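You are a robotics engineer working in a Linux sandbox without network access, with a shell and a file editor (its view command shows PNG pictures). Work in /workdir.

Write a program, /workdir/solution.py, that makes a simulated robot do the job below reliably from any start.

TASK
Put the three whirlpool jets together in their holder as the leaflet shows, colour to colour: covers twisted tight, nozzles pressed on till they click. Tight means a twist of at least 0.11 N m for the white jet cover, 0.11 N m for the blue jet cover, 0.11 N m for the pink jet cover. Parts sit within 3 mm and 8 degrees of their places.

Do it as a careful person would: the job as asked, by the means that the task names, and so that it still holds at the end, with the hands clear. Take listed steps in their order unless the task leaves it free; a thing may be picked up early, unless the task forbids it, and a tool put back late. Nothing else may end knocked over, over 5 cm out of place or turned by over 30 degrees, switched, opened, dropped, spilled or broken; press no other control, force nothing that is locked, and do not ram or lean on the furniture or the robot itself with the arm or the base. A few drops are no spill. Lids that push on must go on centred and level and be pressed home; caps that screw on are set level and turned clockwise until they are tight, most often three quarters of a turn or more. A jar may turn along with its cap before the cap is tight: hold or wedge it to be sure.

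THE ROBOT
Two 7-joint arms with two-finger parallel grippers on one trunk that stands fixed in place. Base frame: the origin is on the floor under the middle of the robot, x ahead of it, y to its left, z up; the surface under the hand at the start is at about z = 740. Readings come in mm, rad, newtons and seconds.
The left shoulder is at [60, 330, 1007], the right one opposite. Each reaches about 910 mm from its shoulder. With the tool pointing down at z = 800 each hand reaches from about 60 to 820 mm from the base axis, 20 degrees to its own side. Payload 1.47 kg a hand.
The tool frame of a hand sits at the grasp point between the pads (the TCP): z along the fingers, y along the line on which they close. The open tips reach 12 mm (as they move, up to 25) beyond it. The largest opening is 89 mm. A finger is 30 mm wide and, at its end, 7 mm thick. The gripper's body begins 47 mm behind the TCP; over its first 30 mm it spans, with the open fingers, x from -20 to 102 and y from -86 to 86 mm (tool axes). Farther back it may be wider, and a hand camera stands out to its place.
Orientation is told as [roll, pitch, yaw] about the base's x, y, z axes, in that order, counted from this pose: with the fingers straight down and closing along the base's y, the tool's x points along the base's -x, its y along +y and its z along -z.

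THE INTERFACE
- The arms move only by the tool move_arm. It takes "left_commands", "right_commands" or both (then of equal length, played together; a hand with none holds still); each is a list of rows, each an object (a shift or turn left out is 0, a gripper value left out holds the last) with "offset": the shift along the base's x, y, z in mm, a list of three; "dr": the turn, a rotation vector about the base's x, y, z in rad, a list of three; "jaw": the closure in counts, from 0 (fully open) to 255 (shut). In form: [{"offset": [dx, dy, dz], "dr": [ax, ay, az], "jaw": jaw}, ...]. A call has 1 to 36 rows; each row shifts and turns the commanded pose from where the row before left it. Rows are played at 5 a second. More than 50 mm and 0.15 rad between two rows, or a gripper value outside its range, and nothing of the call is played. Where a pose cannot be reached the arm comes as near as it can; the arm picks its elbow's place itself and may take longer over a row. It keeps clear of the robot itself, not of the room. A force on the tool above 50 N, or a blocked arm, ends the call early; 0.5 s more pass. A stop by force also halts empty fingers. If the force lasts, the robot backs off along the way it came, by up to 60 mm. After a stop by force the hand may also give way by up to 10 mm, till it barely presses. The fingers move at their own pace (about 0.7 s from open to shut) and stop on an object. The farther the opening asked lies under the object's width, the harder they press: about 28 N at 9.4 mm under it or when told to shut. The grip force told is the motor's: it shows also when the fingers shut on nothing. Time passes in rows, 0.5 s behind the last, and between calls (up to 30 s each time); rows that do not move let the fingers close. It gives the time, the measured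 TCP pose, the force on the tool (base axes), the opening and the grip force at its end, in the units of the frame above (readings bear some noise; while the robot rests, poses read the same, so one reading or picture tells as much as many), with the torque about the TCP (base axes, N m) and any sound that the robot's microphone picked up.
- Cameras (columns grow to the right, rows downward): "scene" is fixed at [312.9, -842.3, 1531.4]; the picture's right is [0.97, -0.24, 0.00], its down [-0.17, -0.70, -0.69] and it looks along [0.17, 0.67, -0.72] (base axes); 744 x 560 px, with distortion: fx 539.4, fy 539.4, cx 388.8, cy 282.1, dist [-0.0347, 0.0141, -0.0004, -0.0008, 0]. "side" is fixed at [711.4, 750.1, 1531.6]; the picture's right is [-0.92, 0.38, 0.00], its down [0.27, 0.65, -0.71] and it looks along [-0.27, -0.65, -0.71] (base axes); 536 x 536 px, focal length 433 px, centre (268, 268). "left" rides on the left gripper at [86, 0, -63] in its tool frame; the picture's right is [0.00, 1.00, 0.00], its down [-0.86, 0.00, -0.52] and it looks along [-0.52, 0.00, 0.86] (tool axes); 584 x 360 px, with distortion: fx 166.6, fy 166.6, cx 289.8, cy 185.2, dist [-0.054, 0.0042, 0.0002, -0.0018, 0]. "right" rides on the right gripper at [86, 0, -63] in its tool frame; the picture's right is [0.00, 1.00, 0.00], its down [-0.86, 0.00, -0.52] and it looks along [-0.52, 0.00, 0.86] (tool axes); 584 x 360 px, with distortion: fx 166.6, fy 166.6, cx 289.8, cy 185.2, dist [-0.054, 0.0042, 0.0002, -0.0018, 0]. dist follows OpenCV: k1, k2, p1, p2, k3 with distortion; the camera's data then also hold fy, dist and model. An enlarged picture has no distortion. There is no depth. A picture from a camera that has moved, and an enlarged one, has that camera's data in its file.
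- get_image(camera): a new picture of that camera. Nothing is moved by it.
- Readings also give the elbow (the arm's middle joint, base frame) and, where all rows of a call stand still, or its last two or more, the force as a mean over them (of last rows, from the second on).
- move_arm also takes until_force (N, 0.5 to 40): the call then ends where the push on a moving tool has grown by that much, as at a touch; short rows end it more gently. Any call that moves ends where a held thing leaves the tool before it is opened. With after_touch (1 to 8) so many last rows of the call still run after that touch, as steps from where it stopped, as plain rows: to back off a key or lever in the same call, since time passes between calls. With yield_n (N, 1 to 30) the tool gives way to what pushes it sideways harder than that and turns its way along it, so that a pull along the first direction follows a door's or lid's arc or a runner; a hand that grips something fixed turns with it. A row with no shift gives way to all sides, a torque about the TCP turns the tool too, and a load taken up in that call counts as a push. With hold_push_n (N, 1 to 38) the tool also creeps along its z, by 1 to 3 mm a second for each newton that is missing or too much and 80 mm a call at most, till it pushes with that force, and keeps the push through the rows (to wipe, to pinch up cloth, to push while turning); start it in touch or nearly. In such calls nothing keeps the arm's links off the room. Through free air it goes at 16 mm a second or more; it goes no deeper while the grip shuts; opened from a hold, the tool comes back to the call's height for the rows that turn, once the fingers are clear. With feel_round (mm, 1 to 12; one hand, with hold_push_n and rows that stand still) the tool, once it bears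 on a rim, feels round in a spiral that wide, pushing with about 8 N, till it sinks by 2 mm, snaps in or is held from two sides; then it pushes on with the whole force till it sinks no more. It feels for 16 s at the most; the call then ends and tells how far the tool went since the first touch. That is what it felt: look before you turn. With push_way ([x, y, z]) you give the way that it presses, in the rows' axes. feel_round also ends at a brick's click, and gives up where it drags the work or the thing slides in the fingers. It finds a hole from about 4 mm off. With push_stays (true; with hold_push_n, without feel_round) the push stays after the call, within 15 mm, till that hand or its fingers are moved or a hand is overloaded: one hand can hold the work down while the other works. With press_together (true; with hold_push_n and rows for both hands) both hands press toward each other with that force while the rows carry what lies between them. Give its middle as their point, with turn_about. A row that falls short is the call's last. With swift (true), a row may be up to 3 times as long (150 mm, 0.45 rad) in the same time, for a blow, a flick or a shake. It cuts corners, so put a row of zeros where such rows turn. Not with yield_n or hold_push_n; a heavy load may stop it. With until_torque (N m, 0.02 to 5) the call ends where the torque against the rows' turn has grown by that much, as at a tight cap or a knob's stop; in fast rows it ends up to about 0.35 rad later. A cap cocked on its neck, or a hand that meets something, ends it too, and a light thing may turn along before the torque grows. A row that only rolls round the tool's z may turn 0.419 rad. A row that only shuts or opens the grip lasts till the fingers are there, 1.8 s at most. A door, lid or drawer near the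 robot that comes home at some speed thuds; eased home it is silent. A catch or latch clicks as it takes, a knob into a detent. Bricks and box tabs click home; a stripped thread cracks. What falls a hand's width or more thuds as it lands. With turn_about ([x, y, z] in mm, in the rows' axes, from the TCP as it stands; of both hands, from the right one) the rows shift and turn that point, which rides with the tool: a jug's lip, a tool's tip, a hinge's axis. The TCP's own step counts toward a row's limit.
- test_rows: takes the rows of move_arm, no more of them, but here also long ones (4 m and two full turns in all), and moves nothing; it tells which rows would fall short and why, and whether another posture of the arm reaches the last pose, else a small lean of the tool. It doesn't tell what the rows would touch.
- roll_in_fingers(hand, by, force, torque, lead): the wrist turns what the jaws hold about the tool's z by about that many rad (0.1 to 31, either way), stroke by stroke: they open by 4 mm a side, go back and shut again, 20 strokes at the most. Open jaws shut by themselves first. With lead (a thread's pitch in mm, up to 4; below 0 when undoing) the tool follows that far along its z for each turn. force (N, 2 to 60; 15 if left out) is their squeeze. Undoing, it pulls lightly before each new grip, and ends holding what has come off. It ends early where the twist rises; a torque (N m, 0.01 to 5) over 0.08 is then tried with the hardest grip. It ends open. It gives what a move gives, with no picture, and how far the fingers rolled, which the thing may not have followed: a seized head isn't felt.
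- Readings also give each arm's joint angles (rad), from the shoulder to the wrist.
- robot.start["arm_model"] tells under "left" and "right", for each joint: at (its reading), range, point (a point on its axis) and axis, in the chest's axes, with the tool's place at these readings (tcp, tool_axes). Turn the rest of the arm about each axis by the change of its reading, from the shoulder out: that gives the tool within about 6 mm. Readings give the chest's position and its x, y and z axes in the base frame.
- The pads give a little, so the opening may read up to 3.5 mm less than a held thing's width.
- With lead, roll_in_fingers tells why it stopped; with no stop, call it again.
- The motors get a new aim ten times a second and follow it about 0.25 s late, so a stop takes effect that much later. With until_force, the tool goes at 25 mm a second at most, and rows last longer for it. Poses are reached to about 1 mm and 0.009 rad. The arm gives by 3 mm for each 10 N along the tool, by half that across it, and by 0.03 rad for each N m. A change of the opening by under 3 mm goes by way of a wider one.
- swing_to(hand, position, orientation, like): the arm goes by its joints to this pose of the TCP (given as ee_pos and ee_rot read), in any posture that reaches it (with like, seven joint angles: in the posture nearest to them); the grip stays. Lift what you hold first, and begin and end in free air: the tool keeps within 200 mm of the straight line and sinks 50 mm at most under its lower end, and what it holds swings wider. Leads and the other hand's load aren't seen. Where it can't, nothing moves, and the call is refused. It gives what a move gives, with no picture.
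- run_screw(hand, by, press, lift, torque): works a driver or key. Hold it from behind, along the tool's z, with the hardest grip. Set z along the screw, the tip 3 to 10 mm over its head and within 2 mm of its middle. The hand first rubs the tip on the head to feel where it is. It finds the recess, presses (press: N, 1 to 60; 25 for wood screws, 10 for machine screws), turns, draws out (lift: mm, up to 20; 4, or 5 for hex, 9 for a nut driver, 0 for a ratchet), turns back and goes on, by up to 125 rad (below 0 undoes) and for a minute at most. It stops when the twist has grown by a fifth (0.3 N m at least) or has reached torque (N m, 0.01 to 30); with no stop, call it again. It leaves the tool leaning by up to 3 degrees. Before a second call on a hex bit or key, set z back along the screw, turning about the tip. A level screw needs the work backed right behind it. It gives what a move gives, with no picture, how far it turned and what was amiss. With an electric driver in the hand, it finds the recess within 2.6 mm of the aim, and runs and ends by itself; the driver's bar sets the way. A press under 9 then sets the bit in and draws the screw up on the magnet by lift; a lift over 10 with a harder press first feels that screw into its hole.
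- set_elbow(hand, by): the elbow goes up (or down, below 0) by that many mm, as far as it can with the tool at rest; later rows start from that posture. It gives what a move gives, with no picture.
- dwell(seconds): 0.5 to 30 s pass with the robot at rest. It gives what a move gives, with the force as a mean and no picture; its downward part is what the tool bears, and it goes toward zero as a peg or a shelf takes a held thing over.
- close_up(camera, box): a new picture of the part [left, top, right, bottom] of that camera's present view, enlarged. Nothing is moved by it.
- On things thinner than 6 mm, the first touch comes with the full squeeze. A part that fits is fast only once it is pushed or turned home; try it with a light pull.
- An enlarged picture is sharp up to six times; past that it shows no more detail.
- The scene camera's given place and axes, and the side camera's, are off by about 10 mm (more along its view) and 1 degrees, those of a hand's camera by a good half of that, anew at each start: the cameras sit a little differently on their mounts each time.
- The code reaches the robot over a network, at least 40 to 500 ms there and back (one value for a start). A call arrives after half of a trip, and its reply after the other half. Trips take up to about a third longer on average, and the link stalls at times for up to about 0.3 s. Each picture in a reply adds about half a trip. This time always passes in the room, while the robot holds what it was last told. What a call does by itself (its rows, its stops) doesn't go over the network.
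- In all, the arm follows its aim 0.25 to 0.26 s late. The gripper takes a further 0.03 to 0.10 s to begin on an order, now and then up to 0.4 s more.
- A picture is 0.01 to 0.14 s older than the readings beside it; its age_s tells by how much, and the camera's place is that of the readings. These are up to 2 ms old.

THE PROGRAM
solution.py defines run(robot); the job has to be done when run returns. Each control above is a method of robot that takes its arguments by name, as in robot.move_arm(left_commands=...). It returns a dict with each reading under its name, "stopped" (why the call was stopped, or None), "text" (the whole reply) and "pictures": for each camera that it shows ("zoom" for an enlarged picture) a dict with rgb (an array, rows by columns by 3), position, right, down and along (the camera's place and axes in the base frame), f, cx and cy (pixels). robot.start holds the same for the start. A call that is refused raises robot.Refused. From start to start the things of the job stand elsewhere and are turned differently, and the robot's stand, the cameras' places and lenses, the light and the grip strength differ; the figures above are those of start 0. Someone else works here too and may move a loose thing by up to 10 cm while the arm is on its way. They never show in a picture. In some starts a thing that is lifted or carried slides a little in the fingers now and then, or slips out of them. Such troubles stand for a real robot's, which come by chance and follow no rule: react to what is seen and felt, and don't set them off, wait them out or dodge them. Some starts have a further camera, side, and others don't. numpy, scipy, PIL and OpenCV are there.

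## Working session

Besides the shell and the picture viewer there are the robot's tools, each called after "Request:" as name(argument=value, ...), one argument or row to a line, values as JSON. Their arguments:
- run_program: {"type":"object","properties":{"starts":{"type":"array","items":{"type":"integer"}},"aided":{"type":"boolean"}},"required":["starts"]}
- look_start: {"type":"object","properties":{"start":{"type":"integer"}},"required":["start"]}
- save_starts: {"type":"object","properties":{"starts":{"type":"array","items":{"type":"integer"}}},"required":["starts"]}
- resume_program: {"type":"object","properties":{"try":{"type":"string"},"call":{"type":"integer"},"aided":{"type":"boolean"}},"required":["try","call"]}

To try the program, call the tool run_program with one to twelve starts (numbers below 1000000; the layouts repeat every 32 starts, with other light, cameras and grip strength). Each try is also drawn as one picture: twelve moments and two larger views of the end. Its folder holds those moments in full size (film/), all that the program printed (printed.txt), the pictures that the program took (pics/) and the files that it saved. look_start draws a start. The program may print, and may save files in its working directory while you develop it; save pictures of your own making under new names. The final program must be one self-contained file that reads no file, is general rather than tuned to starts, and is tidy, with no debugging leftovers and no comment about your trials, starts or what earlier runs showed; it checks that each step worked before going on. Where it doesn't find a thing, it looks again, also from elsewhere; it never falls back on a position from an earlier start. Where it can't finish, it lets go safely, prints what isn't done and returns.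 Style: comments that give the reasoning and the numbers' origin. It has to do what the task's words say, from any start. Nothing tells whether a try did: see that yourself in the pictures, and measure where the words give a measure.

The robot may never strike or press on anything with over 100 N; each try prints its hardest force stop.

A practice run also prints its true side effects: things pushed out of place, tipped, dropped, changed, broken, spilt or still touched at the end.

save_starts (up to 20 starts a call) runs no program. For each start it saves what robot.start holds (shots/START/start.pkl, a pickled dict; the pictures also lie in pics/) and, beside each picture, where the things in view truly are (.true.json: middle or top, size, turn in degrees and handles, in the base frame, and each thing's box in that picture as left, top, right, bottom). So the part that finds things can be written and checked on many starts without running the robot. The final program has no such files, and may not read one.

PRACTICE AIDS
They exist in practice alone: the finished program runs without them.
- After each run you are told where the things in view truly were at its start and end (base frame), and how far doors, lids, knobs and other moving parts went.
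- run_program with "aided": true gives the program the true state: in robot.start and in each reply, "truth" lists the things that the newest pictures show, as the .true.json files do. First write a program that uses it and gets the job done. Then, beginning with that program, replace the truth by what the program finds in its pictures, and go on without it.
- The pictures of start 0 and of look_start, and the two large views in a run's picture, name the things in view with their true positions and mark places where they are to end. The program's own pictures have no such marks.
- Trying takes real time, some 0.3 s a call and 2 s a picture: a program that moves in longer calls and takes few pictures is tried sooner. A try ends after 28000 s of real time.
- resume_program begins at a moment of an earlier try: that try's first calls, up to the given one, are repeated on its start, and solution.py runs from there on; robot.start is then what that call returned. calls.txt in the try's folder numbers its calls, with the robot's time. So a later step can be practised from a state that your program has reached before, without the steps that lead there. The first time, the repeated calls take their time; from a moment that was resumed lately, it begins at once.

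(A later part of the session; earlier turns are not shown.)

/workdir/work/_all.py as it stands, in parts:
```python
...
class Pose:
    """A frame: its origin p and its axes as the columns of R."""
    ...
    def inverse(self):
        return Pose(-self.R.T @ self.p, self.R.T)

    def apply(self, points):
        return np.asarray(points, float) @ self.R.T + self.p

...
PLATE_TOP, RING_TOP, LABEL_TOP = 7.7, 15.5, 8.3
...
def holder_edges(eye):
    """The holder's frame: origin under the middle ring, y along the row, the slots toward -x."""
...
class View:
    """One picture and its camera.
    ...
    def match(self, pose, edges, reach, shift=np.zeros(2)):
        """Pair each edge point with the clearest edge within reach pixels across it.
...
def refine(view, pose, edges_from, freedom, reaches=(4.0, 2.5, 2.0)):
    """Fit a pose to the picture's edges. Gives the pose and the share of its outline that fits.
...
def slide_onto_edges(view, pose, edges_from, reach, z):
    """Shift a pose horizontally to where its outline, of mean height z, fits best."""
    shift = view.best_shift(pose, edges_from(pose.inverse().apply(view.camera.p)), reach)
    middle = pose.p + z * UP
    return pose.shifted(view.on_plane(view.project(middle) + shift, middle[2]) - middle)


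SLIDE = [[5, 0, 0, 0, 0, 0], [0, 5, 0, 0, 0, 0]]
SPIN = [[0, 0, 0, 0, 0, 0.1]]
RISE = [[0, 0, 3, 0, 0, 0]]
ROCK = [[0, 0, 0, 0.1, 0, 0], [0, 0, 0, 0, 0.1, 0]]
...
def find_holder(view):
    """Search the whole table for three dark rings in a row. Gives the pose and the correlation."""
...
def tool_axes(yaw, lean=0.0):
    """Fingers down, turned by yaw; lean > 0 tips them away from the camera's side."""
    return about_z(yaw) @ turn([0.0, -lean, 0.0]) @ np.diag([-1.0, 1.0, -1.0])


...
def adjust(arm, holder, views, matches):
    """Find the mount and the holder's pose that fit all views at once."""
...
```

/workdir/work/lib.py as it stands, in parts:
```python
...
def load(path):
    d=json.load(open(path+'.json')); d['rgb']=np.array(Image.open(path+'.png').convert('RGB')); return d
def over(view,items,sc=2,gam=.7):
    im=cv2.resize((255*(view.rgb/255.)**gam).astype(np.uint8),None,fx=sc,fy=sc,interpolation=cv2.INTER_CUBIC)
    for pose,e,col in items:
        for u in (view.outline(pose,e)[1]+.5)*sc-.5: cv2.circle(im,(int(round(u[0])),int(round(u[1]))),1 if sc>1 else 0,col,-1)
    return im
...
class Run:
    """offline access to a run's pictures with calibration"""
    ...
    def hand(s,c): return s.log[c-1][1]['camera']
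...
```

View /workdir/work/a.png

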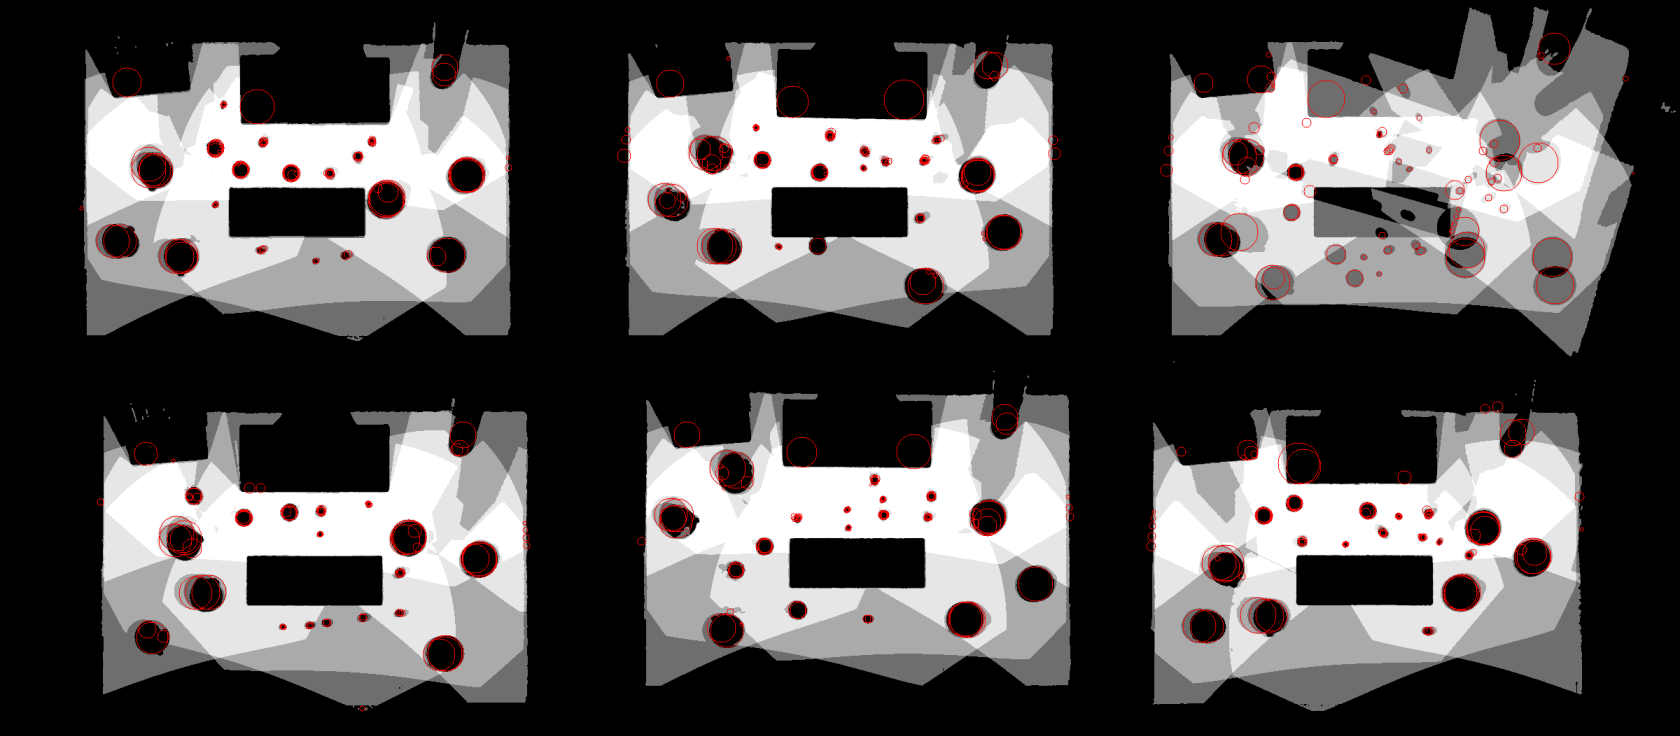

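```bash
cd /workdir; grep CAL runs/006_start6/printed.txt; cat > work/t9.py <<'E'
import sys; sys.path.insert(0,'/workdir/work')
from lib import *
R=Run('006_start6'); h='right'
h0=max((find_holder(View(load(R.dir+'/pics/000_'+h))) for h in('left','right')),key=lambda x:x[1])[0]; print(h0.p,h0.yaw)
class A: mount=np.zeros(6)
holder=h0; views=[];matches=[]; ims=[]
for c in [c for c in sorted(R.m) if R.hand(c)==h and R.log[c-1][0]=='close_up'][:5]:
    view=R.view(c,A.mount)
    seen = slide_onto_edges(view, holder, holder_edges, 25.0, PLATE_TOP); a=seen.p.copy()
    seen, _ = refine(view, seen, holder_edges, SLIDE + SPIN + [[0, 0, 10, 0, 0, 0]], (8.0, 5.0, 3.0))
    seen, share = refine(view, seen, holder_edges, SLIDE + SPIN + RISE + ROCK)
    views.append(view); matches.append(view.match(seen, holder_edges(seen.inverse().apply(view.camera.p)), 2.0))
    ims.append(over(view,[(seen,holder_edges(seen.inverse().apply(view.camera.p)),(255,255,0))],sc=1))
    holder=adjust(A,holder,views,matches)
    print(c,np.round(a),np.round(seen.p,1),round(share,2),np.round(A.mount,3))
for s in range(16):
    S=pickle.load(open('/workdir/shots/%d/start.pkl'%s,'rb'))
    for h in('left','right'):
        P=Pose(np.array(S[h+'_ee_pos']),Rotation.from_euler('xyz',S[h+'_ee_rot']).as_matrix()@tool_axes(0))
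        c=P.inverse()@View(S['pictures'][h]).given
        print(np.round(c.p).astype(int),round(np.degrees(np.arccos(c.R[2,2]))),end=' ')
E
python3 work/t9.py
```

```text
CAL left [-2.6000e-03 -2.1000e-03 -3.5000e-03  4.3842e+00 -3.9476e+00 -4.4724e+00] [550.44  50.17 740.  ] 0.0025
CAL right [ 3.20000e-03  7.00000e-04  1.37000e-02 -1.06420e+00  4.67300e-01
[553.  51. 740.] 0.0
26 [544.  44. 740.] [545.   45.6 741.7] 0.52 [-0.002  0.     0.     0.    -0.941  1.612]
28 [546.  54. 740.] [545.3  53.  743.5] 0.52 [-0.031 -0.201  0.364  0.45  -5.945  6.609]
30 [556.  13. 740.] [556.6  15.9 739.1] 0.43 [-0.037 -0.226  0.409 21.523 -4.396  7.229]
32 [574.  42. 740.] [576.6  42.4 744.5] 0.77 [-0.022 -0.146  0.28  18.855 -2.456 10.796]
34 [582.  48. 740.] [579.4  48.3 739.5] 0.36 [ -0.021  -0.127   0.254  15.716  13.138 -16.913]
[ 86   0 -63] 31 [ 87   0 -62] 31 [ 86  -1 -64] 31 [ 86   0 -62] 31 [ 87   0 -63] 31 [ 85  -1 -62] 31 [ 85   0 -63] 31 [ 87   0 -62] 31 [ 87   0 -63] 31 [ 86   0 -62] 31 [ 87   0 -63] 31 [ 86   0 -62] 31 [ 86   1 -63] 31 [ 86  -1 -62] 31 [ 86  -1 -63] 31 [ 86   0 -62] 31 [ 86   0 -63] 31 [ 86   0 -62] 31 [ 86   0 -63] 31 [ 87   0 -62] 31 [ 87   0 -63] 31 [ 86   0 -62] 31 [ 86  -1 -63] 31 [ 86   0 -62] 31 [ 86   0 -63] 31 [ 86   1 -62] 31 [ 86  -1 -63] 31 [ 86   1 -62] 31 [ 86   0 -63] 31 [ 86   0 -62] 31 [ 86   1 -63] 31 [ 87   0 -62] 31 
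```

```bash
cd /workdir && ls src work runs && cat src/a_head.py src/b_shapes.py
```

```text
runs:
002_start0
003_start3
004_start0
005_start0
006_start0
006_start10
006_start13
006_start15
006_start4
006_start6
007_start13
007_start4
008_start0
009_start0
010_start0

src:
a_head.py
b_shapes.py
c_view.py
d_arm.py
e_calib.py
f_table.py

work:
_all.py
ana.py
b.png
base.py
build.sh
cal1.py
calL.npy
calR.npy
dbg.py
dots.pkl
lib.py
m0.png
m1.py
m12.png
m2.py
m3.py
m4.png
m8.png
meas.py
meas2.py
meas3.py
meas4.py
mont.py
pc.py
t1.py
t2.py
t3.py
t4.py
t5.py
t6.py
t7.py
t8.py
t9.py
"""Assemble three whirlpool jets in their holder, in the order of the leaflet.

Lengths are in mm, angles in rad, forces in N, all in the robot's base frame unless said otherwise.
"""
from dataclasses import dataclass, field

import cv2
import numpy as np
from scipy import ndimage
from scipy.optimize import least_squares
from scipy.spatial.transform import Rotation

UP = np.array([0.0, 0.0, 1.0])
TABLE = 740.0


# ----------------------------------------------------------------------------------------------
# Geometry
# ----------------------------------------------------------------------------------------------

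def turn(vector):
    return Rotation.from_rotvec(vector).as_matrix()


def about_z(angle):
    return turn([0.0, 0.0, angle])


def rotvec(matrix):
    return Rotation.from_matrix(matrix).as_rotvec()


def wrap(angle, period=2 * np.pi):
    return (angle + period / 2) % period - period / 2


def heading(vector):
    return float(np.arctan2(vector[1], vector[0]))


def level(angle, length=1.0):
    """The horizontal vector of that heading."""
    return length * np.array([np.cos(angle), np.sin(angle), 0.0])


def at_height(point, z):
    return np.array([point[0], point[1], z], float)


def apart(a, b):
    """Horizontal distance."""
    return float(np.hypot(a[0] - b[0], a[1] - b[1]))


def box_corners(x, y, z):
    return np.array([[a, b, c] for a in x for b in y for c in z], float)


@dataclass
class Pose:
    """A frame: its origin p and its axes as the columns of R."""
    p: np.ndarray
    R: np.ndarray = field(default_factory=lambda: np.eye(3))

    def __matmul__(self, other):
        return Pose(self.p + self.R @ other.p, self.R @ other.R)

    def inverse(self):
        return Pose(-self.R.T @ self.p, self.R.T)

    def apply(self, points):
        return np.asarray(points, float) @ self.R.T + self.p

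    def shifted(self, offset):
        return Pose(self.p + offset, self.R)

    @property
    def yaw(self):
        return heading(self.R[:, 0])

    @property
    def tilt(self):
        return float(np.arccos(np.clip(self.R[2, 2], -1, 1)))


# ----------------------------------------------------------------------------------------------
# The things of the job. Sizes were measured in enlarged pictures from several sides, to about
# 0.3 mm. A part's frame has its origin in the middle of its underside and z along its axis.
# ----------------------------------------------------------------------------------------------

def arc(radius, z, centre=(0.0, 0.0), start=0.0, span=2 * np.pi, count=60):
    """Edge points as rows of [point, tangent]."""
    a = start + span * (np.arange(count) + 0.5) / count
    return np.column_stack([centre[0] + radius * np.cos(a), centre[1] + radius * np.sin(a),
                            np.full(count, float(z)), -np.sin(a), np.cos(a), np.zeros(count)])


def segment(a, b, count):
    """Edge points along a straight edge, short of its corners."""
    a, b = np.array(a, float), np.array(b, float)
    points = a + np.linspace(0.12, 0.88, count)[:, None] * (b - a)
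    return np.hstack([points, np.tile((b - a) / np.linalg.norm(b - a), (count, 1))])


def silhouette(profile, eye, count=90):
    """Edge points on the outline of a convex body of revolution, as seen from eye."""
    cloud = np.vstack([arc(r, z, count=96)[:, :3] for r, z in profile])
    sight = cloud.mean(0) - eye
    sight /= np.linalg.norm(sight)
    across = np.linalg.svd(sight[None])[2][1:]
    flat = (cloud - eye) @ across.T / ((cloud - eye) @ sight)[:, None]
    order = cv2.convexHull((1000 * flat).astype(np.float32), returnPoints=False)[:, 0]
    order = np.append(order, order[0])
    run = np.append(0, np.cumsum(np.linalg.norm(np.diff(flat[order], axis=0), axis=1)))
    where = (np.arange(count) + 0.5) / count * run[-1]
    k = np.searchsorted(run, where) - 1
    a, b = cloud[order[k]], cloud[order[k + 1]]
    points = a + ((where - run[k]) / (run[k + 1] - run[k]))[:, None] * (b - a)
    return np.hstack([points, (b - a) / np.linalg.norm(b - a, axis=1)[:, None]])


def hidden_by_drum(points, eye, radius, bottom, top):
    """Which points lie behind an upright cylinder round the z axis."""
    hidden = np.zeros(len(points), bool)
    if eye[2] > top:
        for z in np.linspace(bottom, top, 9):
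            share = (z - points[:, 2]) / (eye[2] - points[:, 2])
            crossing = points[:, :2] + share[:, None] * (eye[:2] - points[:, :2])
            hidden |= (share > 0) & (np.linalg.norm(crossing, axis=1) < radius)
    return hidden


RING_PITCH = 125.0
RING_INNER, RING_OUTER = 45.0, 51.1
PLATE_TOP, RING_TOP, LABEL_TOP = 7.7, 15.5, 8.3
LABEL_X = -67.3
PLATE_X, PLATE_Y = (-77.0, 60.0), 191.0


def holder_edges(eye):
    """The holder's frame: origin under the middle ring, y along the row, the slots toward -x."""
    edges = []
    for y in (-RING_PITCH, 0.0, RING_PITCH):
        # A colour label is 50 x 12 inside a black border 2 wide.
        for half_x, half_y in ((6.0, 25.0), (8.0, 27.0)):
            corners = [(LABEL_X + sx * half_x, y + sy * half_y, LABEL_TOP)
                       for sx, sy in ((1, 1), (-1, 1), (-1, -1), (1, -1))]
            for k in range(4):
                edges.append(segment(corners[k - 1], corners[k], 5 if k % 2 else 12))
        # A ring shows its outer foot toward the eye; on its far side, its inner foot and outer top.
        for radius, z, toward in ((RING_OUTER, PLATE_TOP, True), (RING_OUTER, RING_TOP, False),
                                  (RING_INNER, PLATE_TOP, False)):
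            ring = arc(radius, z, (0.0, y), -np.pi + 0.35, 2 * np.pi - 0.7, 40)
            outward = np.column_stack([ring[:, 4], -ring[:, 3]])
            facing = np.sum(outward * (eye[:2] - ring[:, :2]), axis=1) > 0
            edges.append(ring[facing == toward])
    return np.vstack(edges)


RIM_TOP, HOUSING_FLOOR = 28.0, 3.8
LUG_END, LUG_HALF, LUG_TOP = 53.0, 5.8, 11.6
STUD_CIRCLE, STUD_TOP, STUD_DOT = 34.0, 20.0, 3.2
KNOB_RADIUS, COVER_TOP = 19.0, 12.3


def lug_edges(eye):
    """The top of the housing's lug, which points along the housing's x."""
    edges = np.vstack([segment((45, LUG_HALF, LUG_TOP), (LUG_END, LUG_HALF, LUG_TOP), 8),
                       segment((45, -LUG_HALF, LUG_TOP), (LUG_END, -LUG_HALF, LUG_TOP), 8),
                       segment((LUG_END, -LUG_HALF, LUG_TOP), (LUG_END, LUG_HALF, LUG_TOP), 8)])
    return edges[~hidden_by_drum(edges[:, :3], eye, HOUSING.radius + 0.5, LUG_TOP, RIM_TOP)]


def stud_edges(eye):
    """The black dots on the cover's two studs, which lie on the cover's x axis."""
    edges = np.vstack([arc(STUD_DOT, STUD_TOP, (x, 0.0), count=16) for x in (STUD_CIRCLE, -STUD_CIRCLE)])
    return edges[~hidden_by_drum(edges[:, :3], eye, KNOB_RADIUS + 0.5, STUD_TOP, COVER.height)]


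@dataclass(frozen=True)
class Shape:
    name: str
    radius: float
    height: float
    profile: tuple      # (radius, z) of the convex main body
    circles: tuple      # (radius, z) of the sharp circles that show from above
    skin: tuple         # (radius, z) of a circle on which its colour shows
    grip: float         # its width where it is held
    tips: float         # height of the fingertips over its underside when it is held
    marks: object = None        # gives the edges that tell its yaw; None for a round part
    period: float = 0.0         # the turn after which it looks the same

    def round_edges(self, eye):
        edges = [silhouette(self.profile, eye)]
        edges += [arc(r, z) for r, z in self.circles if eye[2] > z + 0.25 * np.hypot(*eye[:2])]
        return np.vstack(edges)

    def edges(self, eye):
        return np.vstack([self.round_edges(eye), self.marks(eye)]) if self.marks else self.round_edges(eye)

    def hull(self, margin=0.0):
        """Points round the whole part, lug included."""
        radius = margin + self.radius
        points = [arc(radius, z, count=24)[:, :3] for z in (-margin, self.profile[-1][1] + margin)]
        if self is HOUSING:
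            points.append(box_corners((LUG_END + margin,), (-LUG_HALF, LUG_HALF), (0, LUG_TOP)))
        return np.vstack(points)


# The housing is as wide as the open hand, so it is held by its steel pin. The impeller is held by
# the hub above its vanes (14 high), the cover by the knob above its studs.
HOUSING = Shape('housing', 44.0, 32.0, ((44.0, 1.3), (44.0, 26.7), (43.0, RIM_TOP)), ((40.0, RIM_TOP),),
                (42.0, RIM_TOP), 5.5, 14.0, lug_edges, 2 * np.pi)
BUSH = Shape('bush', 8.0, 8.0, ((8.0, 0.0), (8.0, 8.0)), ((8.0, 8.0), (4.25, 8.0)), (6.2, 8.0), 16.0, 1.3)
# Below z = 6 the impeller's rim is a mirror, which shows no edge against the table.
IMPELLER = Shape('impeller', 26.0, 25.0, ((26.2, 6.0), (26.0, 8.0)), ((7.9, 25.0), (3.25, 25.0)),
                 (18.0, 8.0), 15.5, 15.5)
COVER = Shape('cover', 48.0, 32.3, ((48.0, 0.6), (48.0, 11.0), (47.1, COVER_TOP)), (),
              (43.0, COVER_TOP), 37.0, 21.0, stud_edges, np.pi)
NOZZLE = Shape('nozzle', 9.5, 17.5, ((8.9, 0.0), (9.5, 3.0), (9.5, 11.0), (8.3, 14.8), (6.15, 17.0), (4.0, 17.5)),
               ((3.95, 17.5),), (6.5, 16.7), 19.0, 3.0)
```

```bash
cd /workdir && cat src/c_view.py src/d_arm.py
```

```text
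# ----------------------------------------------------------------------------------------------
# Pictures
# ----------------------------------------------------------------------------------------------

class View:
    """One picture and its camera.

    mount is the error of the camera's given pose: a rotation vector and a shift, in its own axes.
    """

    def __init__(self, picture, mount=np.zeros(6)):
        self.rgb = np.ascontiguousarray(picture['rgb'], dtype=np.uint8)
        axes = np.column_stack([picture['right'], picture['down'], picture['along']])
        self.given = Pose(np.array(picture['position'], float), Rotation.from_matrix(axes).as_matrix())
        self.f = np.array([picture['f'], picture.get('fy', picture['f'])], float)
        # cx and cy count from the picture's corner, array indices from the first pixel's middle.
        self.centre = np.array([picture['cx'], picture['cy']], float) - 0.5
        self.dist = picture.get('dist')
        self.covered = np.zeros(self.rgb.shape[:2], np.uint8)
        self.set_mount(mount)
        # The square root evens out the grain between dark and bright parts.
        self.tone = cv2.GaussianBlur(np.sqrt(self.rgb.astype(np.float32)), (0, 0), 0.8)
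        self.slope_u = cv2.Sobel(self.tone, cv2.CV_32F, 1, 0, scale=0.125)
        self.slope_v = cv2.Sobel(self.tone, cv2.CV_32F, 0, 1, scale=0.125)
        self.grain = max(float(np.median(np.linalg.norm(self.slope_u, axis=2))), 0.02)

    def set_mount(self, mount):
        self.camera = self.given @ Pose(np.array(mount[3:6], float), turn(mount[:3]))

    def project(self, points):
        q = (np.asarray(points, float) - self.camera.p) @ self.camera.R
        u = q[..., :2] / np.maximum(q[..., 2:], 1e-3)
        if self.dist is not None:
            k1, k2, p1, p2, k3 = self.dist
            x, y = np.clip(u[..., :1], -4, 4), np.clip(u[..., 1:], -4, 4)
            r2 = x * x + y * y
            u = u * (1 + r2 * (k1 + r2 * (k2 + r2 * k3))) + np.concatenate(
                [2 * p1 * x * y + p2 * (r2 + 2 * x * x), p1 * (r2 + 2 * y * y) + 2 * p2 * x * y], -1)
        return u * self.f + self.centre

    def on_plane(self, pixel, z):
        """Where the ray through a pixel of an undistorted picture meets the height z."""
        ray = self.camera.R @ np.append((pixel - self.centre) / self.f, 1.0)
        return self.camera.p + ray * (z - self.camera.p[2]) / ray[2]

    def pixel_size(self, point):
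        return float((point - self.camera.p) @ self.camera.R[:, 2] / self.f[0])

    def shows(self, pixels, margin=3):
        rows, cols = self.covered.shape
        u, v = pixels[..., 0], pixels[..., 1]
        inside = (u > margin) & (u < cols - 1 - margin) & (v > margin) & (v < rows - 1 - margin)
        return inside & (self.covered[np.clip(v, 0, rows - 1).astype(int), np.clip(u, 0, cols - 1).astype(int)] == 0)

    def cover(self, corners):
        """Leave out what lies behind the convex body with these corners."""
        outline = cv2.convexHull(np.clip(self.project(corners), -5000, 5000).astype(np.int32))
        cv2.fillConvexPoly(self.covered, outline, 1)

    @staticmethod
    def sample(image, pixels):
        grid = pixels.reshape(len(pixels), -1, 2).astype(np.float32)
        values = cv2.remap(image, grid[..., 0], grid[..., 1], cv2.INTER_LINEAR, borderMode=cv2.BORDER_REPLICATE)
        return values.reshape(pixels.shape[:-1] + image.shape[2:])

    def colours_at(self, points):
        """The colours at these points in space, and which of them the picture shows."""
        pixels = self.project(points)
        return self.sample(self.rgb, pixels).astype(np.float32), self.shows(pixels, 1)

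    def contrast(self, pixels, normals):
        """Strength of an edge across the normals; pixels is [edge point, trial, 2]."""
        slope = (self.sample(self.slope_u, pixels) * normals[:, None, :1]
                 + self.sample(self.slope_v, pixels) * normals[:, None, 1:])
        return np.linalg.norm(slope, axis=-1)

    def outline(self, pose, edges):
        """The edge points that the picture shows, with their pixels and normals."""
        pixels = self.project(pose.apply(edges[:, :3]))
        along = self.project(pose.apply(edges[:, :3] + 0.05 * edges[:, 3:])) - pixels
        along /= np.maximum(np.linalg.norm(along, axis=1), 1e-9)[:, None]
        keep = self.shows(pixels)
        return edges[keep, :3], pixels[keep], along[keep, ::-1] * [1, -1]

    def support(self, pose, edges):
        """Mean edge strength along an outline, from 0 to 1; strong edges don't outvote weak ones."""
        _, pixels, normals = self.outline(pose, edges)
        if len(pixels) == 0:
            return 0.0
        strength = self.contrast(pixels[:, None], normals)
        return float(np.mean(strength / (strength + 6 * self.grain)))

    def best_shift(self, pose, edges, reach):
        """The shift in pixels, by up to reach mm, that lays an outline best on the picture's edges."""
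        _, pixels, normals = self.outline(pose, edges)
        if len(pixels) < 8:
            return np.zeros(2)
        pixels, normals = pixels[::1 + len(pixels) // 200], normals[::1 + len(pixels) // 200]
        steps = 1.5 * np.arange(1, min(reach / self.pixel_size(pose.p) / 1.5, 60) + 1)
        steps = np.concatenate([-steps[::-1], [0.0], steps])
        shifts = np.stack(np.meshgrid(steps, steps), -1).reshape(-1, 2)
        strength = self.contrast(pixels[:, None] + shifts, normals)
        return shifts[np.argmax(np.mean(strength / (strength + 6 * self.grain), axis=0))]

    def match(self, pose, edges, reach, shift=np.zeros(2)):
        """Pair each edge point with the clearest edge within reach pixels across it.

        Gives the points, the pixels found, the normals, and how many points were in view.
        """
        points, pixels, normals = self.outline(pose, edges)
        if len(points) == 0:
            return points, pixels, normals, 0
        pixels = pixels + shift
        steps = np.arange(-reach, reach + 0.1, 0.5)
        strength = self.contrast(pixels[:, None] + steps[None, :, None] * normals[:, None], normals)
        peak = (strength[:, 1:-1] >= strength[:, :-2]) & (strength[:, 1:-1] > strength[:, 2:])
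        merit = strength[:, 1:-1] * peak * np.exp(-0.5 * (steps[1:-1] / reach) ** 2)
        row, k = np.arange(len(points)), np.argmax(merit, axis=1) + 1
        before, top, after = strength[row, k - 1], strength[row, k], strength[row, k + 1]
        good = peak[row, k - 1] & (top > 3 * self.grain)
        offset = steps[k] + 0.25 * (before - after) / np.minimum(before - 2 * top + after, -1e-6)
        return points[good], (pixels + offset[:, None] * normals)[good], normals[good], len(points)

    def misfit(self, pose, matches):
        """Distance in pixels of each matched edge point from its edge."""
        points, pixels, normals, _ = matches
        return np.sum((self.project(pose.apply(points)) - pixels) * normals, axis=1)


def refine(view, pose, edges_from, freedom, reaches=(4.0, 2.5, 2.0)):
    """Fit a pose to the picture's edges. Gives the pose and the share of its outline that fits.

    edges_from(eye) gives the model's edge points as seen from eye, both in the model's frame.
    freedom holds rows of [shift, turn], each one standard deviation of what may be off.
    """
    freedom = np.array(freedom, float)

    def moved(x):
        step = x @ freedom
        return Pose(pose.p + step[:3], turn(step[3:]) @ pose.R)

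    x = np.zeros(len(freedom))
    for reach in reaches:
        now = moved(x)
        matches = view.match(now, edges_from(now.inverse().apply(view.camera.p)), reach)
        if len(matches[0]) < 12:
            return now, 0.0
        x = least_squares(lambda v: np.append(view.misfit(moved(v), matches), 0.5 * v), x,
                          loss='cauchy', f_scale=0.25 * reach, max_nfev=12).x
    close = max(1.0, 0.3 / view.pixel_size(pose.p))
    return moved(x), float(np.sum(np.abs(view.misfit(moved(x), matches)) < close) / matches[3])


def slide_onto_edges(view, pose, edges_from, reach, z):
    """Shift a pose horizontally to where its outline, of mean height z, fits best."""
    shift = view.best_shift(pose, edges_from(pose.inverse().apply(view.camera.p)), reach)
    middle = pose.p + z * UP
    return pose.shifted(view.on_plane(view.project(middle) + shift, middle[2]) - middle)


SLIDE = [[5, 0, 0, 0, 0, 0], [0, 5, 0, 0, 0, 0]]
SPIN = [[0, 0, 0, 0, 0, 0.1]]
RISE = [[0, 0, 3, 0, 0, 0]]
ROCK = [[0, 0, 0, 0.1, 0, 0], [0, 0, 0, 0, 0.1, 0]]


def plan_grid(x_range, y_range, z, cell):
    """Points of a horizontal grid, indexed [x, y]."""
    x, y = np.meshgrid(np.arange(*x_range, cell), np.arange(*y_range, cell), indexing='ij')
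    return np.dstack([x, y, np.full(x.shape, float(z))])


def find_holder(view):
    """Search the whole table for three dark rings in a row. Gives the pose and the correlation."""
    cell = 3.0
    grid = plan_grid((100, 1100), (-750, 750), TABLE + 12, cell)
    colours, seen = view.colours_at(grid)
    grey = np.log(colours.max(axis=2) + 10)
    dark = np.clip(cv2.blur(grey, (11, 11)) - grey, -0.5, 0.5) * seen
    local = plan_grid((-201, 202), (-201, 202), 0, cell)
    best = (-1.0, None)
    for yaw in np.radians(np.arange(-90, 90, 3.0)):
        q = local @ about_z(yaw)
        radius = np.hypot(q[..., 0], q[..., 1] - np.clip(np.round(q[..., 1] / RING_PITCH), -1, 1) * RING_PITCH)
        pattern = cv2.GaussianBlur((np.abs(radius - 48) < 4.5).astype(np.float32), (0, 0), 1.0)
        pattern -= cv2.blur(pattern, (11, 11))
        score = cv2.matchTemplate(dark.astype(np.float32), pattern, cv2.TM_CCORR) / np.sum(pattern ** 2)
        i, j = np.unravel_index(np.argmax(score), score.shape)
        if score[i, j] > best[0]:
            middle = grid[i + len(local) // 2, j + len(local) // 2]
            best = (float(score[i, j]), Pose(at_height(middle, TABLE), about_z(yaw)))
    score, pose = best
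    # The rings look the same from both ends; the coloured labels lie on the side of the slots.
    poses = [pose, Pose(pose.p, pose.R @ about_z(np.pi))]
    return max(poses, key=lambda p: np.ptp(np.diff(np.log(label_colours(view, p) + 5)), axis=0).sum()), score


def label_colours(view, holder):
    spots = plan_grid((-3, 3.1), (-15, 15.1), LABEL_TOP, 3.0).reshape(-1, 3)
    return np.array([np.median(view.colours_at(holder.apply(spots + [LABEL_X, y, 0]))[0], axis=0)
                     for y in (-RING_PITCH, 0.0, RING_PITCH)])


# ----------------------------------------------------------------------------------------------
# An arm with its gripper and camera
# ----------------------------------------------------------------------------------------------

FULL_GAP = 89.0
FINGER_HALF = 15.0
# Shoulder to wrist. The arm stretches to 630; the rest is kept so that it can still be steered.
WRIST_REACH = 618.0
SLOW = 3.0


class Trouble(Exception):
    """A step did not work."""


def tool_axes(yaw, lean=0.0):
    """Fingers down, turned by yaw; lean > 0 tips them away from the camera's side."""
    return about_z(yaw) @ turn([0.0, -lean, 0.0]) @ np.diag([-1.0, 1.0, -1.0])


def tip_depth(gap):
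    """How far the tips reach beyond the TCP: they swing on 55 mm links (fitted to table touches)."""
    return 25.3 - 55.0 + np.sqrt(55.0 ** 2 - (gap / 2 - 8.5) ** 2)


def hand_hulls(gap):
    """Fingers, links and body as the corners of convex bodies, in the tool's axes."""
    tip, face = tip_depth(gap), gap / 2
    hulls = [box_corners((-38, 30), (-56, 56), (-75, -47))]
    for side in (1, -1):
        hulls.append(box_corners((-15, 15), (side * face, side * (face + 7)), (tip - 40, tip)))
        hulls.append(box_corners((-15, 15), (side * face, side * (face + 14)), (tip - 45, tip - 12)))
        hulls.append(np.vstack([box_corners((-19, 19), (side * (face + 2), side * (face + 22)), (tip - 32,)),
                                box_corners((-19, 19), (side * 5, side * (face / 2 + 64)), (-47,))]))
    return hulls


class Arm:
    def __init__(self, link, name):
        self.link, self.name = link, name
        self.side = 1 if name == 'left' else -1
        model = link.robot.start['arm_model'][name]
        self.shoulder = np.array(link.robot.start['chest position']) + model['point'][1]
        self.mount = np.zeros(6)
        self.aim = self.pose

    def reading(self, key):
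        return self.link.reply[f'{self.name}_{key}']

    @property
    def pose(self):
        return Pose(np.array(self.reading('ee_pos'), float),
                    Rotation.from_euler('xyz', self.reading('ee_rot')).as_matrix() @ tool_axes(0.0))

    @property
    def gap(self):
        return float(self.reading('finger_gap'))

    def bearing(self, point):
        return heading(point - self.shoulder)

    def wound(self, pose):
        """About how far the last joint is wound from its near end, 0 to 2 pi, in this pose."""
        yaw = heading(pose.R[:, 1]) - np.pi / 2
        return (self.side * (yaw - self.bearing(pose.p))) % (2 * np.pi)

    def reaches(self, pose):
        """The wrist joint lies 247 behind the TCP and 76 toward the shoulder (from the arm model)."""
        z = pose.R[:, 2]
        flange = pose.p - 247.0 * z - self.shoulder
        outward = level(self.bearing(pose.p))
        outward -= (outward @ z) * z
        wrist = flange - 76.0 * outward / np.linalg.norm(outward)
        return 200.0 < np.linalg.norm(wrist) < WRIST_REACH and 0.15 < self.wound(pose) < 6.0

    def rows_to(self, start, goal, step, winding):
        """Rows from start to goal; the yaw goes the way round that changes the winding as given."""
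        yaws = [heading(p.R[:, 1]) - np.pi / 2 for p in (start, goal)]
        sweep = self.side * winding + wrap(self.bearing(goal.p) - self.bearing(start.p))
        sweep += wrap(yaws[1] - yaws[0] - sweep)
        first = about_z(-yaws[0]) @ start.R
        tipping = rotvec(about_z(-yaws[1]) @ goal.R @ first.T)
        count = int(np.ceil(max(np.linalg.norm(goal.p - start.p) / step,
                                np.hypot(sweep, np.linalg.norm(tipping)) / 0.14, 0.5)))
        axes = [about_z(yaws[0] + s * sweep) @ turn(s * tipping) @ first for s in np.linspace(0, 1, count + 1)]
        return [{'offset': ((goal.p - start.p) / count).tolist(), 'dr': rotvec(b @ a.T).tolist()}
                for a, b in zip(axes, axes[1:])]

    def play(self, rows, **options):
        """Play rows, 36 to a call. Gives the reason of a stop, or None."""
        for first in range(0, len(rows), 36):
            stopped = self.link.call('move_arm', **{f'{self.name}_commands': rows[first:first + 36]},
                                     **options)['stopped']
            if stopped:
                return stopped
        return None

    def move(self, *goals, step=40.0, gap=None, rest=1, **options):
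        """Go through the goals in straight lines. Gives the reason of a stop, or None."""
        rows, start = [], self.aim
        wound = self.reading('joint angles')[6] + np.pi
        for goal in goals:
            rows += self.rows_to(start, goal, step, self.wound(goal) - wound)
            start, wound = goal, self.wound(goal)
        rows += [{'offset': [0.0, 0.0, 0.0]} for _ in range(rest)]
        if gap is not None:
            rows[0]['jaw'] = jaw_counts(gap)
        stopped = self.play(rows, **options)
        # Rows count from the commanded pose, which isn't told, so it is reckoned along. A fast move
        # lands up to 4 mm off it and tells nothing; a slow one through free air lands within 1 mm.
        now = self.pose
        miss, twist = now.p - start.p, rotvec(now.R @ start.R.T)
        if stopped or options or np.linalg.norm(miss) > 8 or np.linalg.norm(twist) > 0.05:
            self.aim = now
        else:
            share = 0.3 if step <= SLOW else 0.0
            self.aim = Pose(start.p + share * miss, turn(share * twist) @ start.R)
        return stopped

    def go(self, *goals, **options):
        """A move through free air, which has to arrive."""
        stopped = self.move(*goals, **options)
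        if not stopped and not self.is_at(goals[-1]):
            stopped = self.move(goals[-1])
        if stopped or not self.is_at(goals[-1]):
            raise Trouble(f'the {self.name} hand did not get through: {stopped or "it fell short"}')

    def is_at(self, goal):
        return np.linalg.norm(self.pose.p - goal.p) < 8 and np.linalg.norm(rotvec(self.pose.R @ goal.R.T)) < 0.05

    def settle(self, goal, within=0.5):
        """Come as near to a pose as the joints' steps of about 1 mm allow."""
        for _ in range(3):
            miss = goal.apply([0, 0, 25.0]) - self.pose.apply([0, 0, 25.0])
            if np.linalg.norm(miss) < within:
                return
            self.move(goal)

    def set_gap(self, gap):
        self.play([{'jaw': jaw_counts(gap)}])

    def with_hand(self, picture):
        view = View(picture, self.mount)
        for corners in hand_hulls(self.gap):
            # Widened by 0.7 for the blur, or by 10 as long as the camera's place isn't known.
            margin = 0.7 if self.mount.any() else 10.0
            view.cover(self.pose.apply(corners + margin * np.sign(corners - corners.mean(0))))
        return view

    def look(self):
        """The hand camera's whole picture."""
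        return self.with_hand(self.link.call('get_image', camera=self.name)['pictures'][self.name])

    def zoom(self, centre, radius):
        """An enlarged picture that holds the ball of that radius round the centre."""
        whole = View(self.link.robot.start['pictures'][self.name])
        at_start = self.link.start_poses[self.name]
        whole.given = self.pose @ at_start.inverse() @ whole.given
        whole.set_mount(self.mount)
        sight = (centre - whole.camera.p) / np.linalg.norm(centre - whole.camera.p)
        if sight @ whole.camera.R[:, 2] < 0.4:
            raise Trouble('the place is out of the picture')
        across = np.linalg.svd(sight[None])[2][1:]
        pixels = whole.project(centre + arc(radius, 0, count=12)[:, :2] @ across)
        size = np.array(whole.rgb.shape[1::-1], float)
        # Past six times, an enlarged picture shows no more detail.
        half = size / 2 * np.clip(np.max(np.ptp(pixels, axis=0) / size), 1 / 6, 1)
        middle = np.clip((pixels.min(0) + pixels.max(0)) / 2, half, size - half)
        box = [int(round(v)) for v in np.append(middle - half, middle + half)]
        return self.with_hand(self.link.call('close_up', camera=self.name, box=box)['pictures']['zoom'])


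def jaw_counts(gap):
    return int(round(np.clip(255 * (1 - gap / FULL_GAP), 0, 255)))


class Link:
    """The robot and its latest readings."""

    def __init__(self, robot):
        self.robot, self.reply = robot, robot.start
        self.arms = [Arm(self, 'left'), Arm(self, 'right')]
        self.start_poses = {arm.name: arm.pose for arm in self.arms}

    def call(self, name, **arguments):
        reply = getattr(self.robot, name)(**arguments)
        if 'left_ee_pos' in reply:
            self.reply = reply
        return reply
```

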